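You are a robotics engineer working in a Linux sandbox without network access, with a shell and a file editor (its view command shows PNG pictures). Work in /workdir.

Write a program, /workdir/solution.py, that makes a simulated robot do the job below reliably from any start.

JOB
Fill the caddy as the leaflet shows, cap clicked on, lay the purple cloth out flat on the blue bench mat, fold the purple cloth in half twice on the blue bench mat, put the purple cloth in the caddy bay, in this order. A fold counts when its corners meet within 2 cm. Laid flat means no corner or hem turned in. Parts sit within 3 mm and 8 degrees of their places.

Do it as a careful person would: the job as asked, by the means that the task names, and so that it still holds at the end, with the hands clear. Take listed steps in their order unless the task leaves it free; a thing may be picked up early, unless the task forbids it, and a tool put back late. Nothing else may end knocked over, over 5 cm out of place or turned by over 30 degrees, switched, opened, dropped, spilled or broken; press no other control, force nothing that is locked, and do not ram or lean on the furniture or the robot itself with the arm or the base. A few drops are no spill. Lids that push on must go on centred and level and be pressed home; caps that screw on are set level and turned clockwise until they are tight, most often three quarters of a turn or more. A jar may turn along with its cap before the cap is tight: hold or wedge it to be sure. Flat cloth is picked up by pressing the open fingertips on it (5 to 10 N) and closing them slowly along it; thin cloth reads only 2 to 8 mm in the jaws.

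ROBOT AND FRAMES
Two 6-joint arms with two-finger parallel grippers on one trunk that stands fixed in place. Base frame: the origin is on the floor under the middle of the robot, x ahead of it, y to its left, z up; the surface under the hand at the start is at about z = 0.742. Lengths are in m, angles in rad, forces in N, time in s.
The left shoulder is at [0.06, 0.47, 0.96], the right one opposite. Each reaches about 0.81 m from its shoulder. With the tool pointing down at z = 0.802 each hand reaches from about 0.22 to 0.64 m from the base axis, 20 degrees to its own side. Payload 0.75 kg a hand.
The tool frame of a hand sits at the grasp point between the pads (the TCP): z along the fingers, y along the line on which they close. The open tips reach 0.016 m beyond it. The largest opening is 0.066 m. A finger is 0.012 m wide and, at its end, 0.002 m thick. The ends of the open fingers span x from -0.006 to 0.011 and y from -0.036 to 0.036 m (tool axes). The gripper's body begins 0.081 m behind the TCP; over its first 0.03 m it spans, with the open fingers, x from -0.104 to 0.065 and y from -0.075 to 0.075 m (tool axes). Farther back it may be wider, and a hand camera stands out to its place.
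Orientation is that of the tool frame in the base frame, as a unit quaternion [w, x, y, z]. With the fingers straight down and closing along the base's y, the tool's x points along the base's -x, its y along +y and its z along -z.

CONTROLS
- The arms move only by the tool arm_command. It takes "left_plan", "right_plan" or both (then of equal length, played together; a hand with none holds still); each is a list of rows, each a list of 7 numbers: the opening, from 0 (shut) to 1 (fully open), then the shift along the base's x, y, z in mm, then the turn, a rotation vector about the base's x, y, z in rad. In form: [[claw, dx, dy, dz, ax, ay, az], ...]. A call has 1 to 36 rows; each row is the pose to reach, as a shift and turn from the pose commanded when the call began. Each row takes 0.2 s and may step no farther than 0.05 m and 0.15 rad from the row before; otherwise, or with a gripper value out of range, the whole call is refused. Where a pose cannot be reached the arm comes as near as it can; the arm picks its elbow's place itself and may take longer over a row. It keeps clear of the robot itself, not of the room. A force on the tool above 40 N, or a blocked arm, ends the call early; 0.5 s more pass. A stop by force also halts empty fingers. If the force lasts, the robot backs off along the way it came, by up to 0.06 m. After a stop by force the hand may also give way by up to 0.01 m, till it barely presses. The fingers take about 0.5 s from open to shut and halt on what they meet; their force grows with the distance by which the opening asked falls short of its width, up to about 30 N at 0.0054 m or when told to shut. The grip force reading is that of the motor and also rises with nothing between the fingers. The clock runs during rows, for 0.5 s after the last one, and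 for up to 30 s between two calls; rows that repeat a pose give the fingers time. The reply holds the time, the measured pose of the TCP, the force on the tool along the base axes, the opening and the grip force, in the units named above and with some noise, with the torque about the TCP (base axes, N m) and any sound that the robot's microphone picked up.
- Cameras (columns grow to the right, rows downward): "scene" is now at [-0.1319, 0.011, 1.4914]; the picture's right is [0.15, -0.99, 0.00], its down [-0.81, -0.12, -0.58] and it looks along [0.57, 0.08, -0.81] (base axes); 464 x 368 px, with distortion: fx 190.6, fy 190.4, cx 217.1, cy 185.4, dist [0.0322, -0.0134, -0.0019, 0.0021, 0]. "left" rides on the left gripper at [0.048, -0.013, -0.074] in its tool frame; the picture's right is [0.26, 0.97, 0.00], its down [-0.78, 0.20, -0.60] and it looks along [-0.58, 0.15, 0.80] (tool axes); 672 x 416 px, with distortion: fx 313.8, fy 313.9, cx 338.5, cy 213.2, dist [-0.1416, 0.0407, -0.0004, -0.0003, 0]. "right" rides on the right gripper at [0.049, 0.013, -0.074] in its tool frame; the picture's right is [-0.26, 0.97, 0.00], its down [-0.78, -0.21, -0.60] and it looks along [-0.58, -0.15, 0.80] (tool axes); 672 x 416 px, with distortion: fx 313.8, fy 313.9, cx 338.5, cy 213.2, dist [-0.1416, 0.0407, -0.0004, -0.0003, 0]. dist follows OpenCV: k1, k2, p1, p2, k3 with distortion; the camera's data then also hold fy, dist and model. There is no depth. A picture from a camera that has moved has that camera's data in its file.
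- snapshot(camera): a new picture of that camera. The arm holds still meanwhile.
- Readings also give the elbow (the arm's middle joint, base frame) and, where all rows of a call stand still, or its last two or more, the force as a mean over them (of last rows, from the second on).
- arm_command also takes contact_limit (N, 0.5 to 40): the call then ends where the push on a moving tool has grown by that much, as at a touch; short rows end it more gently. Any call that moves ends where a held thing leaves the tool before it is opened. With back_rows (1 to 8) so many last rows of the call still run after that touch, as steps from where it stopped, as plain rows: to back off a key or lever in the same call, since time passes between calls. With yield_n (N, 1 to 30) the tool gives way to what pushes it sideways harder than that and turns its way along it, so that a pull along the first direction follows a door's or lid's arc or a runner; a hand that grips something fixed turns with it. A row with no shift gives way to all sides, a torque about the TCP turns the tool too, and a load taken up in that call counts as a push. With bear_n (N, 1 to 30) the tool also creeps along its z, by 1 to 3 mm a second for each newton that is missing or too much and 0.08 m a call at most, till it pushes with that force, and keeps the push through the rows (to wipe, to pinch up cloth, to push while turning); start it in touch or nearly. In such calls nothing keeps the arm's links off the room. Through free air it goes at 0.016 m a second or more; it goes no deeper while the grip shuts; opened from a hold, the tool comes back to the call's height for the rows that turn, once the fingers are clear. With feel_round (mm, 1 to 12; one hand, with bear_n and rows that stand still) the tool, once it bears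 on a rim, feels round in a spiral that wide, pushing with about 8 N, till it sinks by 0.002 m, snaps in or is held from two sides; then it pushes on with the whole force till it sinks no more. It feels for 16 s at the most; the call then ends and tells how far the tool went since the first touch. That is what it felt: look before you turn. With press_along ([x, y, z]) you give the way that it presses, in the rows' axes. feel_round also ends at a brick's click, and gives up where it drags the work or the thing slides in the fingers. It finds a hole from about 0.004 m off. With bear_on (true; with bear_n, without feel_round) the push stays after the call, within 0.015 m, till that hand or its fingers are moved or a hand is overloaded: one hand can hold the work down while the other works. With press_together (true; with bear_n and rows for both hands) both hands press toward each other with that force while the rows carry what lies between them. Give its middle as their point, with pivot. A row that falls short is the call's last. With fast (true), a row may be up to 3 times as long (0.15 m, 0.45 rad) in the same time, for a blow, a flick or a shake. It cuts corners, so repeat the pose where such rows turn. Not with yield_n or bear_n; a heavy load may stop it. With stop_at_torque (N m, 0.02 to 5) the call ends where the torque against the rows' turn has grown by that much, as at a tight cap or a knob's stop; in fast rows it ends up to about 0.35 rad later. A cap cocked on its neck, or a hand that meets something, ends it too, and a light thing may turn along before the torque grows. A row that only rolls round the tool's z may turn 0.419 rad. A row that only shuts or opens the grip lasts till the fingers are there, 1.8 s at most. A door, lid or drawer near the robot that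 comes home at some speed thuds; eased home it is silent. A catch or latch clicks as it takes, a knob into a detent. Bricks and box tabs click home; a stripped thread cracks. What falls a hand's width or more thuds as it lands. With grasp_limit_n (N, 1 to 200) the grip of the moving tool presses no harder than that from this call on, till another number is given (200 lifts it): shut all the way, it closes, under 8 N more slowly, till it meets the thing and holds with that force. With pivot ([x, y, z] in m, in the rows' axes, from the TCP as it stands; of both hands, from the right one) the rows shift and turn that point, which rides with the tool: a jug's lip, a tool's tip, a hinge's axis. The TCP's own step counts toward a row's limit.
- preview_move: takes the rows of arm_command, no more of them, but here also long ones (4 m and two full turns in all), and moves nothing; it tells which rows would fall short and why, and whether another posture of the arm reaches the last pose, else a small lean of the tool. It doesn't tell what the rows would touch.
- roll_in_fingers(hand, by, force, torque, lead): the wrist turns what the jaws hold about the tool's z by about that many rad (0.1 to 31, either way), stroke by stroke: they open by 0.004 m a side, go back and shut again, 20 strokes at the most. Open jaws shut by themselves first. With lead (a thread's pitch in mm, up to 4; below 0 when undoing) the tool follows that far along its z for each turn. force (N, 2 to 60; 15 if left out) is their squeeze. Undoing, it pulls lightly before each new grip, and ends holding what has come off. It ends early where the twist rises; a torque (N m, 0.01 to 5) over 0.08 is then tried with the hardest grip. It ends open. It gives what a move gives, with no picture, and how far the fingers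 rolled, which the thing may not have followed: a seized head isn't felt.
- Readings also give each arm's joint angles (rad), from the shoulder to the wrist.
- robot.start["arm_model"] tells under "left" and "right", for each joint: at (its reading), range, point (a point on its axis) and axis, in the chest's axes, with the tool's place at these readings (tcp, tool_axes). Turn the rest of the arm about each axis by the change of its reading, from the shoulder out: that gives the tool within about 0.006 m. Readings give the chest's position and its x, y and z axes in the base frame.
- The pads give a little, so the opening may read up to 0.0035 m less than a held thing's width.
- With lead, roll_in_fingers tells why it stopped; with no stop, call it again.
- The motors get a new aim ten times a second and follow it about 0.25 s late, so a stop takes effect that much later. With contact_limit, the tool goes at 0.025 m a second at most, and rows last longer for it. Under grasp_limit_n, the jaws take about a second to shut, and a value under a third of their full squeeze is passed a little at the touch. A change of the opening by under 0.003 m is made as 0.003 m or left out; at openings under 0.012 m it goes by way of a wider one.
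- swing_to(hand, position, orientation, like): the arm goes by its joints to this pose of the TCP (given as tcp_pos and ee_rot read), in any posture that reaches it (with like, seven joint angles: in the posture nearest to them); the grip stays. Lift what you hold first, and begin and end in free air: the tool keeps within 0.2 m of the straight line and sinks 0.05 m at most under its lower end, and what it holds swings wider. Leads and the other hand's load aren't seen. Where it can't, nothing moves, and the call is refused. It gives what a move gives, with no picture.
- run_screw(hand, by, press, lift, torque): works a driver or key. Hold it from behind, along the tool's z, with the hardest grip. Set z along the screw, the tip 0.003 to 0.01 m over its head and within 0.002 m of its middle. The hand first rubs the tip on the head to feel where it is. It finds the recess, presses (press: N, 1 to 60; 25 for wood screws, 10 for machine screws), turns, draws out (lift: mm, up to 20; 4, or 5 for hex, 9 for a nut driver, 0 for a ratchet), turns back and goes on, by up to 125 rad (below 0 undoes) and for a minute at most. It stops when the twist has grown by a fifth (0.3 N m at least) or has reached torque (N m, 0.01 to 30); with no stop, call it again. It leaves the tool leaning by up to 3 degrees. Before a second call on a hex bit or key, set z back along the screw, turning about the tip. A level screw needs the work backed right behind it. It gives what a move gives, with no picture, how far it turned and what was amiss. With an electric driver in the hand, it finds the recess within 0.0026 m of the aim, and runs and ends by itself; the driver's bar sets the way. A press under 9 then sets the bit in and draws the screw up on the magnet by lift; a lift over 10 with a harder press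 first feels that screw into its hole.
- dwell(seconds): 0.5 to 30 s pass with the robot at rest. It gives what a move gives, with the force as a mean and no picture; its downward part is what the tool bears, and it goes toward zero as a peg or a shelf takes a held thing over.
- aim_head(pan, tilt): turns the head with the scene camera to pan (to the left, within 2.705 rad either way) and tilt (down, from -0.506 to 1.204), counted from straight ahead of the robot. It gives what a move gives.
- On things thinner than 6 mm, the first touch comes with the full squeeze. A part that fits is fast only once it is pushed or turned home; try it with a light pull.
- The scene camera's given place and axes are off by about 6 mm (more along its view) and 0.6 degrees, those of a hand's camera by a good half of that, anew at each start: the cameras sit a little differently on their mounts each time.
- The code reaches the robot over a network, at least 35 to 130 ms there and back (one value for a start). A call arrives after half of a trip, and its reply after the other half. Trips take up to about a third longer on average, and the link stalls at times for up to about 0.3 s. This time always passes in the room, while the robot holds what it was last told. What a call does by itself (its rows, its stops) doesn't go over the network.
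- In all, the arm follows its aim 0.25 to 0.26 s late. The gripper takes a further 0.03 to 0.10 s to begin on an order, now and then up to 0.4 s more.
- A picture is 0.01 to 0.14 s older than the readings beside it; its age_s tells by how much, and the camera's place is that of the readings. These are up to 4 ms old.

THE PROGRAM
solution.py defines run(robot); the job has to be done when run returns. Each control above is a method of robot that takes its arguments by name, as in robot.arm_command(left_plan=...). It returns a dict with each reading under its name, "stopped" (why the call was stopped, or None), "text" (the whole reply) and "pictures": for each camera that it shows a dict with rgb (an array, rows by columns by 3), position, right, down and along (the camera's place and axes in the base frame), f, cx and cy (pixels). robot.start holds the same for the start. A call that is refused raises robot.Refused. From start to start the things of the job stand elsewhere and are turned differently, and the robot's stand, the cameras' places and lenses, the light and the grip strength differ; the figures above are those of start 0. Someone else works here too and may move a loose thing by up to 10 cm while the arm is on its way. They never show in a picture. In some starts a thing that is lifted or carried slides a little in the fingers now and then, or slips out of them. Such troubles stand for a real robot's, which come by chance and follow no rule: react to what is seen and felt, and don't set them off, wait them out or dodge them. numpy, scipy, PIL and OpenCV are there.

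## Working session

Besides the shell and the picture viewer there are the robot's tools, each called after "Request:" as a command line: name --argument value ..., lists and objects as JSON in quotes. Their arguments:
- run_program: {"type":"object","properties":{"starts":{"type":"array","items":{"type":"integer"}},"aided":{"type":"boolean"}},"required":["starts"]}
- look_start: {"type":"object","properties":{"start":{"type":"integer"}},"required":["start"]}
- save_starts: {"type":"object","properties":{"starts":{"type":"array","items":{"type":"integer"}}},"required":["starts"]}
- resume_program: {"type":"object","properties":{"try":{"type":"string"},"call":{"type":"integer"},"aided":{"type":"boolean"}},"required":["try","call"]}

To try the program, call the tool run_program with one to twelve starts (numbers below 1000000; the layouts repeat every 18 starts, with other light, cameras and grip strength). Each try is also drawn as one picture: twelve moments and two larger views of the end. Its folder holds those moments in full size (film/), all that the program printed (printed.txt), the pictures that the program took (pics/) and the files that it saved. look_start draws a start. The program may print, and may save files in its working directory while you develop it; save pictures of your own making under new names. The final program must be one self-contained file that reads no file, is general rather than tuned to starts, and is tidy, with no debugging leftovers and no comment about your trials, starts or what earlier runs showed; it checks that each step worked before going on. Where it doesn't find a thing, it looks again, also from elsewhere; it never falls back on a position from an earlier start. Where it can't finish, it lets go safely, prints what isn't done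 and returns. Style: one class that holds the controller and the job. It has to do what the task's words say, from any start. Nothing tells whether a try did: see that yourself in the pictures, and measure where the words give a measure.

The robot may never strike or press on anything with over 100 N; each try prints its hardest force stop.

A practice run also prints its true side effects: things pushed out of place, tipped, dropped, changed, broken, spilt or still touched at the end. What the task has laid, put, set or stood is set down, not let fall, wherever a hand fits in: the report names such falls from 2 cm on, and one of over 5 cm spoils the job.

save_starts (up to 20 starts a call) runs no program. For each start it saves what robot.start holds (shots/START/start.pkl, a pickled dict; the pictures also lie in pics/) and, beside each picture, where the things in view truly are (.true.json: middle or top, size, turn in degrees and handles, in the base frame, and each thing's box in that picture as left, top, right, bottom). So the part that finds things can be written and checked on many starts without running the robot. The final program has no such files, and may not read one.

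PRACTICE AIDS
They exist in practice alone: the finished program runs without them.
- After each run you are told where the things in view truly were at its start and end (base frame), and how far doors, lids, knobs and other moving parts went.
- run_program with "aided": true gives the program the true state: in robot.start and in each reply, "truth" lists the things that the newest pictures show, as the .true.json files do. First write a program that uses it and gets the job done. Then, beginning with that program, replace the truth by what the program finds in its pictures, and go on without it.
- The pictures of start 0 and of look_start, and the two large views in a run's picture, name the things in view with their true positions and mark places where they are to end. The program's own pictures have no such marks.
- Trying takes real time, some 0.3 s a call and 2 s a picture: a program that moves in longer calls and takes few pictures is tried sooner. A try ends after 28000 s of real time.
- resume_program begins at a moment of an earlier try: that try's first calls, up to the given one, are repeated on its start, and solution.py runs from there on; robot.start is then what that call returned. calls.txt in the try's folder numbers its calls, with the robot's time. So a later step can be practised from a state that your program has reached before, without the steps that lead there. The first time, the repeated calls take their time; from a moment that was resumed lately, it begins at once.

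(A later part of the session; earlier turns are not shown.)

```bash
cd /workdir; cat src/10_geom.py src/40_robot.py
```

```text
"""Fill the cleaning caddy, then spread the purple cloth, fold it twice and stow it."""
from itertools import product
from types import SimpleNamespace

import cv2
import numpy as np
from scipy.ndimage import gaussian_filter1d, maximum_filter1d
from scipy.spatial import cKDTree
from scipy.spatial.transform import Rotation

SIDES = ("left", "right")
UP = np.array([0.0, 0.0, 1.0])

# The bench and its things (m). The caddy's x axis points from its bay to its sockets.
BENCH = 0.742
MAT_HALF = np.array([0.29, 0.34])
CADDY_HALF = np.array([0.135, 0.100])
RIM_HEIGHT, DIVIDER_HEIGHT, FOAM_HEIGHT, FLOOR_HEIGHT = 0.030, 0.029, 0.0278, 0.004
FOAM_NEAR, FOAM_FAR, FOAM_SIDE = 0.0674, 0.1325, 0.0975
SOCKETS = {"bottle": (0.1001, 0.060, 0.0157), "tube": (0.1001, 0.0, 0.0117), "brush": (0.1001, -0.060, 0.0087)}
PROFILES = {  # From the foot up: radius and height in mm, and the colour of the surface that begins there.
    "bottle": [(15, 0, "azure"), (15, 27.6, "light"), (15.4, 27.7, "light"), (15.4, 66, "azure"), (15, 66.1, "azure"),
               (15, 70.2, "azure"), (9.6, 74.4, "light"), (9.6, 86.5, "light"), (6, 86.8, "light"), (6, 98, "light")],
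    "tube": [(11, 0, "light"), (11, 31.5, "light"), (11.4, 31.6, "light"), (11.4, 62.2, "light"), (11, 62.3, "light"),
             (11, 71.9, "green"), (12, 72, "green"), (12, 84, "green")],
    "brush": [(8, 0, "orange"), (8, 60, "orange"), (6.4, 65.8, "light"), (6.1, 76, "dark"), (9, 95.6, "dark"),
              (7, 103, "dark")],
    "cap": [(12.5, 0, "light"), (12.5, 28, "light")],
}
GRIP_HEIGHTS = {"bottle": 0.058, "tube": 0.060, "brush": 0.056, "cap": 0.023}
CAP_SEAT, STAND_OFF = 0.073, 0.075
LEAFLET_HALF, LEAFLET_TOP, LEAFLET_FOOT = 0.21, np.array([0.134, 0.0, 0.265]), 0.193
CLOTH, STITCH, PINCH = 0.295, 0.002, 0.044

# The robot.
JOINTS = [0, 1, 3, 4, 5, 6]
UPPER_ARM, FOREARM, HAND, ELBOW_CRANK = 0.3058, 0.300, 0.1996, 0.1955
EASY_RANGE = np.array([(-2.6, -1.5, 0.65, -2.2, 0.22, -2.85), (2.6, 1.15, 3.0, 2.2, 2.1, 2.85)])
DEAD_BAND = np.array([0.005, 0.013, 0.005, 0.002, 0.002, 0.003])
TRUNK_FRONT, TRUNK_TOP, HAND_ROOM = 0.158, 0.865, 0.025
OPENING, TIP = 0.066, np.array([0.003, 0.0, 0.016])
FINGER_EDGE = np.array([[13.1, 11.8, -8.0], [8.3, 0.5, 16.8], [-1.6, 0.1, 15.6], [-17.7, 4.4, -30.0]]) / 1000
FINGER_BULK = np.array([[8.3, 2.5, 16.8], [8.3, 0, 16.8], [-1.6, 0, 15.6], [-1.6, 2.5, 15.6], [-25, 6, -50],
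                        [16, 5, -50], [15, 19, -21], [15, 40, -30], [15, 50, -48], [-22, 50, -48]]) / 1000
ARM_ERRORS = np.r_[0.025, 0.02, 0.025, 0.06, 0.04, 0.06, 0.04, 0.05, 0.04, [0.0015] * 3, [0.004] * 3]
POSE_NOISE = np.r_[[0.0012] * 3, [0.004] * 3]


class Trouble(Exception):
    """A step could not be done."""


# ---------------------------------------------------------------- geometry

def unit(vectors):
    vectors = np.asarray(vectors, float)
    return vectors / np.maximum(np.linalg.norm(vectors, axis=-1, keepdims=True), 1e-12)


def cross(first, second):
    """The cross product of level vectors."""
    return first[..., 0] * second[..., 1] - first[..., 1] * second[..., 0]


def heading_of(vector):
    return np.arctan2(vector[1], vector[0])


def bearing(angles):
    """Level unit vectors at these headings."""
    angles = np.asarray(angles, float)
    return np.stack([np.cos(angles), np.sin(angles), 0 * angles], -1)


def turn(vector):
    """The rotation matrix of a rotation vector."""
    return cv2.Rodrigues(np.array(vector, float))[0]


def frame(position=(0, 0, 0), axes=np.eye(3)):
    pose = np.eye(4)
    pose[:3, :3], pose[:3, 3] = axes, position
    return pose


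def flat_frame(place):
    """The frame of a thing that stands on the bench at (x, y, yaw)."""
    return frame((place[0], place[1], BENCH), turn(UP * place[2]))


def carry(pose, points):
    return np.asarray(points, float) @ pose[:3, :3].T + pose[:3, 3]


def nudge(pose, change):
    """Shift a pose, and turn it about its own origin, both along the base's axes."""
    return frame(pose[:3, 3] + change[:3], turn(change[3:]) @ pose[:3, :3])


def shifted(pose, shift):
    return frame(pose[:3, 3] + shift, pose[:3, :3])


def difference(start, end):
    """The change that nudges one pose to another."""
    return np.r_[end[:3, 3] - start[:3, 3], Rotation.from_matrix(end[:3, :3] @ start[:3, :3].T).as_rotvec()]


def tool_pose(position, heading=0.0, lean=0.0, roll=0.0):
    """Fingers down and leaning out towards a heading, then rolled about their own axis."""
    return frame(position, turn(UP * heading) @ turn((0, -lean, 0)) @ turn(UP * roll) @ np.diag([-1.0, 1.0, -1.0]))


def slopes(function, at, step=1e-5):
    """A function's value, and its derivatives along the last axis."""
    value = function(at)
    return value, np.stack([(function(at + step * axis) - value) / step for axis in np.eye(len(at))], -1)


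def chain(arm, angles):
    """The tool's pose and the arm's Jacobian at these joint angles."""
    pose, points, axes = np.eye(4), [], []
    for point, axis, angle in zip(arm.points, arm.axes, angles - arm.home):
        points.append(carry(pose, point))
        axes.append(pose[:3, :3] @ axis)
        swing = turn(axis * angle)
        pose = pose @ frame(point - swing @ point, swing)
    pose = pose @ arm.home_pose
    return pose, np.vstack([np.cross(axes, pose[:3, 3] - np.array(points)).T, np.transpose(axes)])


def bent_chain(arm, angles, errors):
    """The tool's pose with the joints' offsets, their sag under the arm's weight and the hand's own offset."""
    true_angles = angles + errors[:6]
    true_angles[[1, 2, 4]] -= errors[6:9] * chain(arm, angles)[1][2, [1, 2, 4]]
    pose, jacobian = chain(arm, true_angles)
    return pose @ nudge(np.eye(4), errors[9:]), jacobian


def joint_angles(arm, pose, guess, errors=np.zeros(15)):
    """The angles that bring the tool nearest to a pose, and by how much they miss it."""
    angles = np.array(guess, float)
    for _ in range(40):
        reached, jacobian = bent_chain(arm, angles, errors)
        miss = difference(reached, pose)
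        if np.abs(miss).max() < 2e-5:
            break
        step = np.linalg.solve(jacobian.T @ jacobian + 1e-4 * np.eye(6), jacobian.T @ miss)
        angles = np.clip(angles + step * min(1.0, 0.3 / max(np.abs(step).max(), 1e-9)), *arm.limits.T)
    return angles, np.linalg.norm(miss[:3]) + 0.1 * np.linalg.norm(miss[3:])


def posture(arm, pose):
    """The joint angles of a pose, with the elbow up and the wrist bent down."""
    x, y, z = pose[:3, 3] - HAND * pose[:3, 2] - arm.points[1]
    bend = np.arccos(np.clip((x * x + y * y + z * z - UPPER_ARM ** 2 - FOREARM ** 2) / (2 * UPPER_ARM * FOREARM), -1, 1))
    upper = np.arctan2(np.hypot(x, y), z) - np.arctan2(FOREARM * np.sin(bend), UPPER_ARM + FOREARM * np.cos(bend))
    wrist = (turn(UP * np.arctan2(y, x)) @ turn((0, upper + bend, 0))).T @ pose[:3, :3]
    mirror = np.sign(arm.axes[0, 2])
    return np.array([mirror * np.arctan2(y, x), upper - ELBOW_CRANK, bend + ELBOW_CRANK,
                     mirror * np.arctan2(wrist[1, 2], wrist[0, 2]), np.arccos(np.clip(wrist[2, 2], -1, 1)),
                     mirror * np.arctan2(wrist[2, 1], -wrist[2, 0])])


def lattice(corner, *sides, spacing=0.01):
    """Points that fill a line, a parallelogram or a block, from one corner and the sides that meet there."""
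    points = np.array([corner], float)
    for side in np.array(sides, float):
        steps = np.linspace(0, 1, int(np.linalg.norm(side) / spacing) + 2)
        points = (points[:, None] + steps[:, None] * side).reshape(-1, 3)
    return points


def hand_points(gap):
    """Points on the fingers, the gripper's body and its camera, in the tool's frame."""
    pieces = [lattice((-0.104, -0.078, z), (0.169, 0, 0), (0, 0.156, 0), spacing=0.014) for z in (-0.081, -0.11)]
    pieces.append(lattice((0.03, -0.035, -0.08), (0.04, 0, 0), (0, 0.07, 0), (0, 0, 0.015), spacing=0.016))
    for share in np.linspace(0, 1, 11):
        section = lattice((-0.004 - 0.026 * share, gap / 2, 0.016 - 0.097 * share), (0.013 + 0.035 * share, 0, 0),
                          (0, 0.003 + 0.04 * share, 0), spacing=0.014)
        pieces += [section, section * (1, -1, 1)]
    return np.vstack(pieces)


def leaflet_points():
    """Points on the leaflet's easel, in the frame of its lower front edge."""
    corner, across = np.array([0, -LEAFLET_HALF, 0]), np.array([0, 2 * LEAFLET_HALF, 0])
    back = LEAFLET_TOP - (LEAFLET_FOOT, 0, 0)
    ends = [lattice(corner + end + share * LEAFLET_TOP, ((1 - share) * LEAFLET_FOOT, 0, 0))
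            for end in (0, across) for share in np.linspace(0, 1, 27)]
    return np.vstack([lattice(corner, across, LEAFLET_TOP), lattice(corner + (LEAFLET_FOOT, 0, 0), across, back), *ends])


def caddy_points():
    """Points on the caddy's rim and its foam block."""
    rim = [lattice((*start, RIM_HEIGHT), (*(end - start), 0), spacing=0.006)
           for start, end, _ in rectangle_sides(-CADDY_HALF, CADDY_HALF)]
    foam = lattice((FOAM_NEAR - 0.003, -FOAM_SIDE, DIVIDER_HEIGHT), (FOAM_FAR - FOAM_NEAR, 0, 0), (0, 2 * FOAM_SIDE, 0))
    return np.vstack([*rim, foam])


def profile_of(name):
    """A part's radii, heights and colours."""
    radii, heights, colours = zip(*PROFILES[name])
    return np.array(radii) / 1000, np.array(heights) / 1000, colours


def part_points(name):
    """Points on a part's surface."""
    radii, heights, _ = profile_of(name)
    levels = np.r_[heights, np.arange(0, heights[-1], 0.008)]
    rings = np.interp(levels, heights, radii)[:, None, None] * bearing(np.arange(12) * np.pi / 6)
    return (rings + levels[:, None, None] * UP).reshape(-1, 3)


def rectangle_sides(low, high):
    """A rectangle's sides, anticlockwise, with their outward normals."""
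    corners = np.array([high, (low[0], high[1]), low, (high[0], low[1])])
    return zip(corners, np.roll(corners, -1, 0), np.array([(0, 1), (-1, 0), (0, -1), (1, 0)]))


def tip_pose(point, heading=0.0, lean=0.0, roll=0.0):
    """The tool's pose with the fingertips at a point."""
    return tool_pose(point, heading, lean, roll) @ frame(-TIP)


def touch_pose(touch, point=None, heading=None, lean=None):
    """The tool's pose for a touch, or for the same hold at another point, heading or lean."""
    point, heading, lean = (touch.point if point is None else point, touch.heading if heading is None else heading,
                            touch.lean if lean is None else lean)
    return tip_pose(point, heading, lean, touch.flip * np.pi)

class CaddyJob:
    """The controller of both arms, and the job."""

    # ------------------------------------------------------------ state and readings

    def __init__(self, robot):
        self.robot = robot
        self.reading = robot.start
        self.arms = {side: self.make_arm(side) for side in SIDES}
        self.slots = {"left": slice(0, 15), "right": slice(15, 30), "mat": slice(30, 33), "caddy": slice(33, 36)}
        self.belief = np.zeros(36)
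        self.doubt = None
        self.leaflet = None
        self.parts, self.seated = {}, []
        self.held = None

    def make_arm(self, side):
        start = self.robot.start
        model, chest = start["arm_model"][side], np.array(start["chest position"])
        arm = SimpleNamespace(
            home=np.array(model["at"])[JOINTS], points=np.array(model["point"])[JOINTS] + chest,
            axes=unit(np.array(model["axis"])[JOINTS]), limits=np.array(model["range"])[JOINTS],
            home_pose=frame(model["tcp"] + chest, Rotation.from_matrix(np.transpose(model["tool_axes"])).as_matrix()),
            grip=1.0, first_picture=start["pictures"][side])
        arm.angles, arm.command = arm.home.copy(), arm.home.copy()
        arm.given_mount = arm.mount = np.linalg.inv(arm.home_pose) @ self.camera_pose(start["pictures"][side])
        return arm

    @staticmethod
    def camera_pose(picture):
        axes = np.c_[picture["right"], picture["down"], picture["along"]]
        return frame(picture["position"], Rotation.from_matrix(axes).as_matrix())

    def take_reading(self, reply):
        self.reading = reply
        for side, arm in self.arms.items():
            angles = np.array(reply[side + "_joint angles"])[JOINTS]
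            pose, jacobian = chain(arm, angles)
            arm.angles = angles + np.linalg.pinv(jacobian[:3]) @ (reply[side + "_tcp_pos"] - pose[:3, 3])

    def tool(self, side):
        """Where the tool truly is."""
        return bent_chain(self.arms[side], self.arms[side].angles, self.belief[self.slots[side]])[0]

    def gap(self, side):
        return self.reading[side + "_finger_gap"]

    def landmark(self, name):
        return flat_frame(self.belief[self.slots[name]])

    # ------------------------------------------------------------ motion

    def angles_for(self, side, pose, guess=None):
        arm = self.arms[side]
        return joint_angles(arm, pose, arm.angles if guess is None else guess, self.belief[self.slots[side]])

    def send(self, commands, grips=None, **options):
        """Play joint commands as rows; False if the arm stopped or fell short."""
        rows = {side: np.array([self.arms[side].command, *path]) for side, path in commands.items()}
        strides = np.max([[np.linalg.norm(difference(*(chain(self.arms[side], end)[0] for end in ends)).reshape(2, 3),
                                          axis=1) / (0.046, 0.135) for ends in zip(path, path[1:])]
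                          for side, path in rows.items()], (0, 2))
        times = np.concatenate([np.linspace(row, row + 1, int(stride) + 2)[1:] for row, stride in enumerate(strides)])
        for first in range(0, len(times), 36):
            plans = {}
            for side, path in rows.items():
                arm, plan = self.arms[side], plans.setdefault(side + "_plan", [])
                origin = chain(arm, arm.command)[0]
                openings = np.broadcast_to((grips or {}).get(side, arm.grip), len(strides))
                for time in times[first:first + 36]:
                    arm.command = np.array([np.interp(time, range(len(path)), joint) for joint in path.T])
                    arm.grip = float(openings[int(np.ceil(time)) - 1])
                    change = difference(origin, chain(arm, arm.command)[0])
                    plan.append([arm.grip, *(change[:3] * 1000).tolist(), *change[3:].tolist()])
            self.take_reading(self.robot.arm_command(**plans, **options))
            if self.reading["stopped"] or "short" in self.reading["text"]:
                for side in commands:
                    self.arms[side].command = self.arms[side].angles.copy()
                return False
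        return True

    def move(self, paths, step=0.04, grips=None, free=True, **options):
        """Take the tools through true poses, leading each joint by its friction's dead band."""
        paths = {side: [self.tool(side), *path] for side, path in paths.items()}
        changes = {side: np.array([difference(*ends) for ends in zip(path, path[1:])]) for side, path in paths.items()}
        lengths = np.max([np.linalg.norm(change.reshape(-1, 2, 3), axis=2) / (step, 0.12)
                          for change in changes.values()], (0, 2))
        times = np.concatenate([np.linspace(leg, leg + 1, int(length) + 2)[1:] for leg, length in enumerate(lengths)])
        last = times[-1] - (times[-2] if len(times) > 1 else 0.0)
        times = np.r_[times[:-1], times[-1] - last * np.array([0.4, 0.12, 0.0])]
        commands, leads = {}, {}
        for side, path in paths.items():
            arm, commands[side] = self.arms[side], []
            angles = anchor = arm.angles
            lead = np.clip(arm.command - angles, -DEAD_BAND, DEAD_BAND)
            for time in times:
                leg = int(np.ceil(time)) - 1
                angles = self.angles_for(side, nudge(path[leg], changes[side][leg] * (time - leg)), angles)[0]
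                moved = np.abs(angles - anchor) > 0.001
                lead, anchor = np.where(moved, np.sign(angles - anchor) * DEAD_BAND, lead), np.where(moved, angles, anchor)
                commands[side].append(angles + lead)
            leads[side] = lead
        done = self.send(commands, grips, **options)
        for side in paths if done and free else ():
            self.arms[side].command = self.arms[side].angles + leads[side]
        return done

    def go(self, side, *poses, grip=None, **options):
        return self.move({side: poses}, grips=None if grip is None else {side: grip}, **options)

    def set_grip(self, side, grip, **options):
        return self.send({side: [self.arms[side].command]}, {side: grip}, **options)

    def trim(self, side, point, goal):
        """Bring a point that rides with the tool over a goal, by the waist and the wrist, whose friction is least."""
        arm, joints = self.arms[side], [0, 4]
        for _ in range(5):
            spot, rates = slopes(lambda angles: carry(bent_chain(arm, angles, self.belief[self.slots[side]])[0], point),
                                 arm.angles)
            if np.linalg.norm((goal - spot)[:2]) < 0.0004:
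                break
            change = np.linalg.solve(rates[:2, joints], (goal - spot)[:2])
            command, before = arm.command.copy(), arm.angles
            slack = (command - before)[joints] * np.sign(change)
            command[joints] += change + np.sign(change) * np.maximum(0.6 * DEAD_BAND[joints] - slack, 0) * (np.abs(change) > 0.0007)
            self.send({side: [command]})
            moved = np.abs(arm.angles - before) > 0.0006
            arm.command = np.where(moved, arm.angles + np.sign(arm.angles - before) * DEAD_BAND, arm.command)
            print('      trim',((goal-spot)[:2]*1000).round(1),(change*1000).round(1),((arm.angles-before)*1000).round(1))

    def obstacles(self, *skipped):
        """The things on the bench, as a tree of points."""
        points = [carry(self.leaflet, leaflet_points())]
        points += [] if "caddy" in skipped else [carry(self.landmark("caddy"), caddy_points())]
        points += [carry(pose, part_points(name)) for name, pose in self.parts.items() if name not in skipped]
        return cKDTree(np.vstack(points))

    @staticmethod
    def clearance(obstacles, points, poses, spacing=0.012):
        """How near points that ride with the tool come to the obstacles on the way through these poses."""
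        way = [poses[0]]
        for start, end in zip(poses, poses[1:]):
            change = difference(start, end)
            count = int((np.linalg.norm(change[:3]) + 0.15 * np.linalg.norm(change[3:])) / spacing) + 1
            way += [nudge(start, change * (index + 1) / count) for index in range(count)]
        placed = np.vstack([carry(pose, points) for pose in way])
        from_trunk = np.maximum(placed[:, 0] - TRUNK_FRONT, placed[:, 2] - TRUNK_TOP).min()
        from_bench = placed[:, 2].min() - BENCH + 0.012
        return min(obstacles.query(placed, distance_upper_bound=0.03)[0].min(), from_trunk, from_bench, 0.03)

    def reaches(self, side, *poses):
        """Whether the arm goes through these poses well within its joints' range."""
        angles = np.array([posture(self.arms[side], pose) for pose in poses])
        return bool(np.all((angles > EASY_RANGE[0]) & (angles < EASY_RANGE[1])) and np.all(np.abs(np.diff(angles[:, 5])) < 3))

    def heading(self, side, point):
        """The direction in which an arm points when it reaches for a point."""
        return heading_of(np.asarray(point)[:2] - self.arms[side].points[0][:2])

    def travel(self, side, goal, grip=None):
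        """Go to a pose by the shortest of several ways that keeps the hand and its load clear of the things."""
        start, obstacles = self.tool(side), self.obstacles(*self.held[:1] if self.held else ())
        points = hand_points(max(self.gap(side), (grip or 0) * OPENING))
        if self.held:
            points = np.vstack([points, carry(self.held[1], part_points(self.held[0]))])
        wanted = min(0.025, *(self.clearance(obstacles, points, [end]) - 0.002 for end in (start, goal)))
        best = (-np.inf, None)
        for height, retreat in ((0, 0), (0.88, 0), (0.94, 0), (0.94, 0.06), (1.0, 0.06), (1.0, 0.14), (1.1, 0.14)):
            way = [shifted(end, UP * max(height - end[2, 3], 0) - retreat * bearing(self.heading(side, end[:3, 3])))
                   for end in (start, goal) if height] + [goal]
            room = self.clearance(obstacles, points, [start, *way], 0.02)
            if room > best[0] and all(self.reaches(side, pose) for pose in way[:-1]):
                best = room, way
            if best[0] >= wanted:
                break
        print('    travel',len(best[1]),round(best[0],3),round(wanted,3))
        self.go(side, *self.untwisted(side, best[1]), grip=grip)

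    def untwisted(self, side, way):
        """A way with a pose added wherever the shorter turn would take the wrist past its stop."""
        arm, poses = self.arms[side], [self.tool(side)]
        for pose in way:
            ends = posture(arm, poses[-1]), posture(arm, pose)
            if abs(ends[1][5] - ends[0][5]) > 2:
                poses.append(frame((poses[-1] + pose)[:3, 3] / 2, chain(arm, np.mean(ends, 0))[0][:3, :3]))
            poses.append(pose)
        return poses[1:]

    def park(self, *sides):
        self.move({side: [tool_pose((0.3, 0.5 if side == "left" else -0.55, 1.05))] for side in sides})

    # ------------------------------------------------------------ looking

    def snapshot(self, camera):
        picture = self.robot.snapshot(camera=camera)["pictures"][camera]
        return self.make_view(camera, picture)

    def make_view(self, camera, picture):
        rgb = cv2.GaussianBlur(picture["rgb"].astype(np.float32), (0, 0), 0.7)
        view = SimpleNamespace(camera=camera, rgb=rgb, maps=colour_maps(rgb), pose=self.camera_pose(picture),
                               focal=np.array([picture["f"], picture.get("fy", picture["f"])]),
                               centre=np.array([picture["cx"], picture["cy"]]),
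                               distortion=picture.get("dist", np.zeros(5)), clear=np.ones(rgb.shape[:2], np.float32))
        if camera in SIDES:
            view.angles, view.gap = self.arms[camera].angles, self.gap(camera)
        return view

    def fit_mount(self, side, views):
        """Find how the camera sits on its hand from the outline of the open fingers."""
        arm, edges = self.arms[side], finger_edges(views[0].gap)
        brightest = SimpleNamespace(**vars(views[0]))
        brightest.rgb = np.max([view.rgb for view in views], 0)
        brightest.maps = colour_maps(brightest.rgb)

        def mount(change):
            return arm.given_mount @ nudge(np.eye(4), change)
        fit = fit_edges(brightest, lambda change: outline_pixels(brightest, edges, np.eye(4), mount(change)),
                        edges.colours, np.diag([0.003, 0.003, 0.007, 0.005, 0.005, 0.005]) ** 2, 0.5)
        arm.mount = mount(fit.found)
        return fit

    def register(self, view):
        """Correct a hand picture's pose, and the belief about arm, mat and caddy, by the edges it shows."""
        side, arm = view.camera, self.arms[view.camera]
        view.clear = view.past_fingers = finger_mask(view, arm.mount, view.gap, 4)
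        view.pose = bent_chain(arm, view.angles, self.belief[self.slots[side]])[0] @ arm.mount
        if self.held:
            view.clear = hide(view, carry(self.tool(side) @ self.held[1], part_points(self.held[0])), 8).clear

        def tool_at(errors):
            return bent_chain(arm, view.angles, errors)[0]
        errors = self.belief[self.slots[side]]
        tool = tool_at(errors)
        link = np.zeros((12, 36))
        link[:6, self.slots[side]] = slopes(lambda values: difference(tool, tool_at(values)), errors)[1]
        link[6:, 30:] = np.eye(6)
        spread = link @ self.doubt @ link.T + np.diag(np.r_[POSE_NOISE, np.zeros(6)] ** 2)
        mat = mat_edges()
        caddy = caddy_edges(carry(np.linalg.inv(self.landmark("caddy")) @ tool, arm.mount[:3, 3]))

        def place(change):
            camera, places = nudge(tool, change[:6]) @ arm.mount, self.belief[30:] + change[6:]
            return np.concatenate([outline_pixels(view, mat, flat_frame(places[:3]), camera),
                                   outline_pixels(view, caddy, flat_frame(places[3:]), camera)], 1)
        fit = fit_edges(view, place, np.r_[mat.colours, caddy.colours], spread)
        gain = self.doubt @ link.T @ np.linalg.inv(spread)
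        self.belief = self.belief + gain @ fit.found
        self.doubt = self.doubt - gain @ (spread - fit.spread) @ gain.T
        view.tool = nudge(tool, fit.found[:6])
        view.pose, view.clear = view.tool @ arm.mount, view.past_fingers
        return fit

    def look(self, side):
        view = self.snapshot(side)
        fit = self.register(view)
        print('    look',(fit.found*1000).round(1),int(fit.heed.sum()),fit.in_view.sum())
        return view

    @staticmethod
    def find_landmark(view, name):
        """Where the mat, the caddy or the leaflet stands in the head's picture, and how well it fits there."""
        if name == "mat":
            half, reach, height = MAT_HALF, 12, 0.0
            patches = [(-half, half, {"mat": 3, "light": -1})]
        elif name == "caddy":
            (x, y), reach, height = CADDY_HALF, 40, RIM_HEIGHT
            patches = [((-x, -y), (FOAM_NEAR, y), {"light": 1, "mat": -2}),
                       ((FOAM_NEAR, -y), (x, y), {"dark": 2, "light": -1, "mat": -2}),
                       ((-x - 0.02, -y - 0.02), (x + 0.02, y + 0.02), {"mat": 1})]
        else:
            y, reach, height = LEAFLET_HALF, 28, 0.0
            patches = [((0, -y), (0.1, y), {"light": 1, "mat": -3}), ((-0.04, -y), (0, y), {"mat": 2}),
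                       ((0, -y - 0.04), (0.06, y + 0.04), {"mat": 1})]
        place = best_placement(view, patches, np.radians(np.arange(-reach, reach + 1, 4)), BENCH + height)
        eye = carry(np.linalg.inv(flat_frame(place)), view.pose[:3, 3])
        edges = {"mat": mat_edges(), "caddy": caddy_edges(eye), "leaflet": leaflet_edges()}[name]
        fit = fit_edges(view, lambda change: outline_pixels(view, edges, flat_frame(place + change)),
                        edges.colours, np.diag([0.012, 0.012, 0.03]) ** 2)
        return place + fit.found, fit.heed.mean()

    def forget_errors(self):
        """Doubt the arms and the landmarks as much as before the first hand picture."""
        self.doubt = np.diag(np.r_[ARM_ERRORS, ARM_ERRORS, [0.004, 0.004, 0.015] * 2] ** 2)
        for axis in (30, 31):
            self.doubt[np.ix_([axis, axis + 3], [axis, axis + 3])] += 0.010 ** 2
        self.doubt[30, 30] += 0.008 ** 2

    def survey(self):
        """Find the bench's things and learn how the right arm truly stands."""
        self.park(*SIDES)
        scene = self.snapshot("scene")
        caddy, leaflet = self.find_landmark(scene, "caddy")[0], self.find_landmark(scene, "leaflet")[0]
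        self.leaflet = flat_frame(leaflet)
        bare = hide(hide(scene, carry(self.leaflet, leaflet_points())), carry(flat_frame(caddy), caddy_points()))
        self.belief[30:] = np.r_[self.find_landmark(bare, "mat")[0], caddy]
        views = []
        for pose in self.lookouts():
            self.travel("right", pose)
            views.append(self.snapshot("right"))
        self.fit_mount("right", views)
        for _ in range(2):
            self.forget_errors()
            for view in views:
                self.register(view)
        self.leaflet = self.landmark("caddy") @ np.linalg.inv(flat_frame(caddy)) @ self.leaflet
        self.find_parts(views, PROFILES)

    def lookouts(self):
        """Poses from which the right hand sees the caddy and the mat around it."""
        x, y = self.belief[33:35]
        return [tool_pose((x + ahead, y + aside, height), heading, lean) for ahead, aside, height, heading, lean in
                ((-0.02, -0.10, 1.0, 0.7, 0.05), (0.06, -0.07, 1.0, 0.0, 0.45), (0.0, 0.03, 0.96, -0.4, -0.1),
                 (0.03, 0.13, 1.0, 0.2, 0.4), (0.0, 0.18, 1.0, 0.6, 0.05))]
```

```bash
cd /workdir; cat src/60_cloth.py src/30_cloth_vision.py dev/rec.py
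```

```text
    # ------------------------------------------------------------ the cloth

    def survey_left(self):
        """Learn how the left arm truly stands."""
        x, y = self.belief[33:35]
        views = []
        for ahead, aside, height, heading, lean in ((0.0, 0.62, 1.0, -0.8, 0.1), (0.0, 0.5, 1.0, 0.1, -0.1),
                                                     (0.0, 0.3, 1.0, -1.2, 0.3), (-0.02, 0.26, 0.95, -0.7, 0.1)):
            self.travel("left", tool_pose((x + ahead, y + aside, height), heading, lean))
            views.append(self.snapshot("left"))
        self.fit_mount("left", views)
        for view in views[::-1]:
            fit = self.register(view)
            print('    left',(fit.found*1000).round(1),int(fit.heed.sum()),fit.in_view.sum())

    def viewpoint(self, side, points, swings):
        """The pose from which the hand's camera sees most of these points on the bench, and steeply."""
        arm, points = self.arms[side], np.c_[points, np.full(len(points), BENCH)]
        lens = self.make_view(side, arm.first_picture)
        clear = cv2.erode(finger_mask(lens, arm.mount, OPENING, 4), np.ones((21, 21), np.uint8), borderValue=0)
        centre, options = (points.min(0) + points.max(0)) / 2, []
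        for swing, lean, rise, height in product(swings, np.arange(-0.3, 0.6, 0.1), (0.1, 0.3), (0.27, 0.33, 0.39)):
            camera = tool_pose((0, 0, 0), self.heading(side, centre) + swing, lean) @ arm.mount
            ray = camera[:3, :3] @ (0, -rise, 1)
            camera = frame(centre + ray * height / ray[2], camera[:3, :3])
            past_trunk = points[:, 0] + (camera[0, 3] - points[:, 0]) * (TRUNK_TOP - BENCH) / height > TRUNK_FRONT + 0.015
            shown = sample(clear, project(lens, points, camera)) * past_trunk
            options.append((shown.mean() - 0.4 * np.linalg.norm(ray[:2] / ray[2]), camera @ np.linalg.inv(arm.mount)))
        obstacles = self.obstacles()
        for _, pose in sorted(options, key=lambda option: -option[0]):
            if self.reaches(side, pose) and self.clearance(obstacles, hand_points(OPENING), [pose]) > 0.025:
                return pose
        raise Trouble("there is no way to look at the cloth")

    def view_cloth(self, side, centre):
        """Take pictures of the cloth from above until its whole outline is seen."""
        views, wanted = [], centre + 0.16 * bearing(np.arange(24) * np.pi / 12)[:, :2]
        for swings in ((-0.7, -0.4), (0.4, 0.7), *[np.arange(-1.2, 1.3, 0.4)] * 2):
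            self.travel(side, self.viewpoint(side, wanted, swings), grip=1.0)
            views.append(self.look(side))
            outline = cloth_outline(views)
            if outline is None or (len(views) > 1 and outline.seen.mean() > 0.99):
                break
            unseen = outline.points[~outline.seen]
            wanted = np.vstack([outline.points[::8 if len(views) == 1 else 40], unseen, unseen + 0.03 * unit(unseen - outline.centre)])
        self.views = views
        return outline

    def touches(self, side, point, heading, height=BENCH + 0.002, stroke=(0, 0), gap=PINCH):
        """The ways to set the fingertips on a point, closing across a heading, and draw them along; the handiest first."""
        obstacles, points, found = self.obstacles(), hand_points(gap), []
        for flip in (0, 1):
            for lean in np.arange(-0.6, 0.65, 0.1):
                touch = SimpleNamespace(flip=flip, lean=lean, point=np.r_[point[:2], height], heading=heading)
                touch.pose = touch_pose(touch)
                way = [shifted(touch.pose, lift) for lift in (UP * 0.07, UP * 0.004, (*stroke, 0.004), (*stroke, 0.07))]
                if self.reaches(side, *way):
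                    room = self.clearance(obstacles, points, way, 0.035)
                    touch.cost = (abs(lean - 0.1 * (-1) ** flip) + 0.15 * abs(posture(self.arms[side], touch.pose)[5])
                                  + 2 * ramp(room, 0.011, 0.003))
                    found += [touch] * int(room > 0.003)
        return sorted(found, key=lambda touch: touch.cost)

    @staticmethod
    def pair_up(options):
        """The handiest touches of both hands that leave room between them."""
        points = hand_points(PINCH)
        for left, right in sorted(product(options["left"], options["right"]), key=lambda pair: pair[0].cost + pair[1].cost):
            if cKDTree(carry(left.pose, points)).query(carry(right.pose, points))[0].min() > HAND_ROOM:
                return {"left": left, "right": right}
        return None

    def bear(self, changes, grips=None, force=6):
        """Keep the fingertips pressed down through rows of shifts and turns about them."""
        commands = {}
        for side, rows in changes.items():
            arm = self.arms[side]
            tips = chain(arm, arm.command)[0] @ frame(TIP)
            commands[side] = [joint_angles(arm, nudge(tips, row) @ frame(-TIP), arm.command)[0] for row in rows]
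        return self.send(commands, grips, bear_n=force, press_along=[0, 0, -1])

    def press(self, poses, force=6, level=False):
        """Set the fingertips down and press them on the cloth, both alike if asked."""
        self.move({side: [shifted(pose, UP * 0.006)] for side, pose in poses.items()}, step=0.015)
        self.bear({side: np.zeros((6, 6)) for side in poses}, force=force)
        for _ in range(3 * level):
            axes = {side: self.tool(side)[:3, 1] for side in poses}
            turns = {side: np.cross(UP, axis) * (axis[2] + 0.004 * np.sign(axis[2]))
                     for side, axis in axes.items() if abs(axis[2]) > 0.007}
            if turns:
                self.bear({side: [np.r_[0, 0, 0, change]] * 3 for side, change in turns.items()}, force=force)
        print('    pressed',[(difference(pose,self.tool(side))*1000).round(1) for side,pose in poses.items()])

    def lift(self, sides, height=0.06):
        self.move({side: [shifted(self.tool(side), UP * height)] for side in sides}, step=0.015)

    def close_up(self, side, corner):
        """A corner as the hand's camera shows it from close by, placed as the arm's readings see it."""
        view = self.look(side)
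        view.pose = self.tool(side) @ self.arms[side].mount
        outline = cloth_outline([view], corner.point - 0.12, corner.point + 0.12, 0.001)
        near = [found for found in (cloth_corners(outline) if outline else [])
                if np.linalg.norm(found.point - corner.point) < 0.022 and found.inward @ corner.inward > 0.85]
        print('    close',[((found.point-corner.point)*1000).round(1) for found in near])
        return near[0] if near else corner

    def pinch(self, poses, force=6):
        """Press the open fingertips on the cloth and close them slowly along it."""
        self.press(poses, force, level=True)
        for _ in range(4):
            gaps = {side: self.gap(side) for side in poses}
            count = int(max(gaps.values()) / 0.0045) + 1
            grips = {side: np.r_[np.linspace(gap / OPENING, 0, count + 1)[1:], 0] for side, gap in gaps.items()}
            if self.bear({side: np.zeros((count + 1, 6)) for side in poses}, grips, force):
                break
        print('    pinched',[((difference(pose,self.tool(side))*1000).round(1),self.gap(side)) for side,pose in poses.items()])
        self.lift(poses, 0.03)

    def spread(self, poses, shifts, width=PINCH, force=3):
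        """Set pinched cloth down and open the fingers slowly along it, so that the ridge lies flat again."""
        self.press(poses, force, level=True)
        shares = np.linspace(0, 1, int(width / 0.0045) + 2)[1:]
        self.bear({side: np.outer(shares, np.r_[shifts[side], np.zeros(4)]) for side in poses},
                  dict.fromkeys(poses, shares * width / OPENING), force)
        self.lift(poses, 0.07)


def cloth_outline(views, low=(0.08, -0.6), high=(0.76, 0.7), cell=0.0015):
    """The cloth's outline on the bench, anticlockwise in even steps, and where the pictures confirm it."""
    grid = ground_grid(low, high, cell, BENCH + 0.002)
    cloth, bare = 0.0, 0.0
    for view in views:
        pixels = project(view, grid)
        weight = sample(view.clear, pixels) * (0.3 / np.linalg.norm(grid - view.pose[:3, 3], axis=-1)) ** 3
        purple = sample(view.maps["purple"], pixels)
        cloth = cloth + weight * purple
        bare = bare + weight * (1 - purple) * sample(np.maximum(view.maps["mat"], view.maps["light"]), pixels)
    mask = (cloth > 1.2 * bare + 0.01).astype(np.uint8)
    contours = cv2.findContours(cv2.morphologyEx(mask, cv2.MORPH_OPEN, np.ones((3, 3), np.uint8)),
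                                cv2.RETR_EXTERNAL, cv2.CHAIN_APPROX_NONE)[0]
    contour = max(contours, key=cv2.contourArea, default=None)
    if contour is None or cv2.contourArea(contour) * cell ** 2 < 0.001:
        return None
    points = gaussian_filter1d(contour[:, 0, ::-1] * cell + low, 1.0, axis=0, mode="wrap")
    lengths = np.r_[0, np.cumsum(np.linalg.norm(np.roll(points, -1, 0) - points, axis=1))]
    points = np.transpose([np.interp(np.arange(0, lengths[-1], STITCH), lengths[:-1], values, period=lengths[-1])
                           for values in points.T])
    along = unit(np.roll(points, -2, 0) - np.roll(points, 2, 0))
    outward = np.c_[along[:, 1], -along[:, 0]]
    seen = sample(bare.astype(np.float32), ((points + 0.005 * outward - low) / cell)[:, ::-1]) > 0.01
    return SimpleNamespace(points=points + cell / 2 * outward, seen=seen, area=cv2.contourArea(contour) * cell ** 2,
                           centre=np.argwhere(cv2.drawContours(0 * mask, [contour], 0, 1, -1)).mean(0) * cell + low)


def cloth_corners(outline):
    """The points of an outline that may be corners, best first, each with its hems' directions and straight lengths."""
    points, count = outline.points, len(outline.points)
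    ahead, behind = unit(np.roll(points, -6, 0) - points), unit(np.roll(points, 6, 0) - points)
    bend = np.pi - np.arctan2(cross(ahead, behind), np.sum(ahead * behind, 1)) % (2 * np.pi)
    corners = []
    for index in np.flatnonzero((bend > 0.8) & (bend == maximum_filter1d(bend, 11, mode="wrap"))):
        hems, runs, anchors = [], [], []
        for way in (1, -1):
            stretch = points[(index + way * np.arange(2, count // 2)) % count]
            seen = np.cumprod(outline.seen[(index + way * np.arange(2, count // 2)) % count])
            run = 6
            while run < seen.sum() and np.abs(cross(stretch[:run] - stretch[0], unit(stretch[run] - stretch[0]))).max() < 0.0025:
                run += 1
            near = stretch[:min(run - 1, 20)]
            direction = np.linalg.svd(near - near.mean(0))[2][0]
            hems.append(direction * np.sign(direction @ (near[-1] - near[0])))
            runs.append((run + 2) * STITCH * seen[5])
            anchors.append(near.mean(0))
        angle = np.arctan2(cross(*hems), hems[0] @ hems[1])
        if not 0.35 < angle < 2.3:
            continue
        point = anchors[0] + hems[0] * cross(anchors[1] - anchors[0], hems[1]) / cross(*hems)
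        blunt = np.linalg.norm(point - points[index])
        score = (np.exp(-((angle - np.pi / 2) / 0.3) ** 2 / 2) * ramp(blunt, 0.012, 0.003)
                 * np.prod(0.3 + 0.7 * ramp(np.array(runs), 0.015, 0.06)))
        corners.append(SimpleNamespace(point=point if blunt < 0.005 else points[index], index=index, hems=np.array(hems),
                                       runs=np.array(runs), angle=angle, score=score, inward=unit(hems[0] + hems[1])))
    return sorted(corners, key=lambda corner: -corner.score)

# ---- development harness
import pickle, time, builtins
np.set_printoptions(precision=4,suppress=True,linewidth=200)
_f=open('log.txt','w')
def print(*a,**k): builtins.print(*a,**k,file=_f,flush=True)
def dumps_state(job):
    d={k:v for k,v in vars(job).items() if k not in('robot','reading','views')}
    d['arms']={h:SimpleNamespace(**{k:v for k,v in vars(a).items() if k!='first_picture'}) for h,a in job.arms.items()}
    return pickle.dumps(d)
class Rec:
    def __init__(s,robot):
        s.robot=robot; s.start=robot.start; s.Refused=robot.Refused; s.log=[]; s.truth={}; s.job=None; s.keep('start',{},robot.start)
    def keep(s,name,kw,r):
        for t in r.get('truth') or []: s.truth[t['name']]=t
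        r=dict(r)
        if 'pictures' in r: r['pictures']={c:dict(p,rgb=cv2.imencode('.png',np.ascontiguousarray(p['rgb'][...,::-1]))[1].tobytes()) for c,p in r['pictures'].items()}
        if s.job is not None: r['state']=dumps_state(s.job)
        s.log.append((name,kw,r))
    def __getattr__(s,name):
        def f(**kw):
            t=time.time(); r=getattr(s.robot,name)(**kw); r['wall']=time.time()-t
            s.keep(name,kw,r)
            if 'clock' in r:
                keys=('clock','left_','right_','chest','head pan')
                extra=' | '.join(l for l in r['text'].split('\n') if not l.startswith(keys) and 'joints allow' not in l)
                hs=[h for h in SIDES if h+'_plan' in kw]
                print(f"  #{len(s.log)-1} t={r['clock']} {name}",*[f"{h[0]} n={len(kw[h+'_plan'])} p={r[h+'_tcp_pos']} F={r[h+'_contact_force']} gap={r[h+'_finger_gap']} gf={r[h+'_finger_force']}" for h in hs],{k:v for k,v in kw.items() if not k.endswith('_plan')} or '',f"w={r['wall']:.1f}",extra[:300])
            else: print(f"  #{len(s.log)-1} {name} {kw if name=='snapshot' else ''}")
            return r
        return f
    def save(s): pickle.dump(s.log,open('log.pkl','wb'))
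def run(robot):
    r=Rec(robot)
    try: main(r)
    except Exception:
        import traceback; traceback.print_exc(file=_f); builtins.print(traceback.format_exc()[-600:])
    finally: r.save()
_B=[[0.642,-0.187],[0.648,-0.327],[0.667,-0.368],[0.497,-0.221],[0.631,-0.42],[0.647,-0.424],[0.472,-0.297],[0.524,-0.116],[0.514,-0.4],[0.522,-0.335],[0.729,-0.419],[0.661,-0.244],[0.5,-0.089],[0.531,-0.405],[0.588,-0.456],[0.437,-0.096],[0.549,-0.109],[0.605,-0.136]]
def layout(r): return int(np.argmin(np.linalg.norm(np.array(_B)-r.truth['screen cleaner bottle']['centre'][:2],axis=1)))
def corners(r):
    c=r.truth['purple cloth']; C=np.array(c['own_corners']); print('CLOTH',C.round(3).tolist(),'sides',np.linalg.norm(C-np.roll(C,-1,0),axis=1).round(3),{k:v for k,v in c.items() if k not in('name','centre','corners','own_corners','box')}); return C
def resumed(r,run,start,call):
    """job with the state saved at a snapshot of an earlier try; call counts in that try's own log"""
    log=pickle.load(open(f'/workdir/runs/{run:03d}_start{start}/log.pkl','rb'))
    job=CaddyJob.__new__(CaddyJob); job.__dict__.update(pickle.loads(log[call][2]['state'])); job.robot=r; r.job=job
    job.reading=next((x[2] for x in log[call::-1] if 'left_tcp_pos' in x[2]))
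    first=pickle.load(open(f'/workdir/shots/{start}/start.pkl','rb')) if start<18 else None
    for h,a in job.arms.items(): a.first_picture=first['pictures'][h]
    for x in log[:call+1]:
        for t in x[2].get('truth') or []: r.truth[t['name']]=t
    return job
def reach_pose(job,side,p,lo=0.0,roll=0.0):
    h=job.heading(side,p)
    for lean in np.arange(lo,0.95,0.1):
        pose=tip_pose(p,h,lean,roll)
        if job.reaches(side,pose,shifted(pose,UP*0.06)): return pose
    raise Trouble('unreachable')
def overview(job,r,c,side='left'):
    p=np.array([c[0],c[1],1.08]); h=job.heading(side,p); p-=0.08*bearing(h)
    job.travel(side,tool_pose(p,h,-0.25),grip=1.0); job.look(side); return corners(r)
def level_pose(job,side,p,h):
    for lean in np.arange(0,0.8,0.05):
        pose=tip_pose(np.r_[p[:2],BENCH+0.002],h,lean)
        if job.reaches(side,pose,shifted(pose,UP*0.05)): print('    lean',round(lean,2)); return pose
    raise Trouble('unreachable')
def run2(job,*ps,**kw): return job.move({s:[p[s] for p in ps] for s in ps[0]},**kw)
SG=(('left',1),('right',-1))
```

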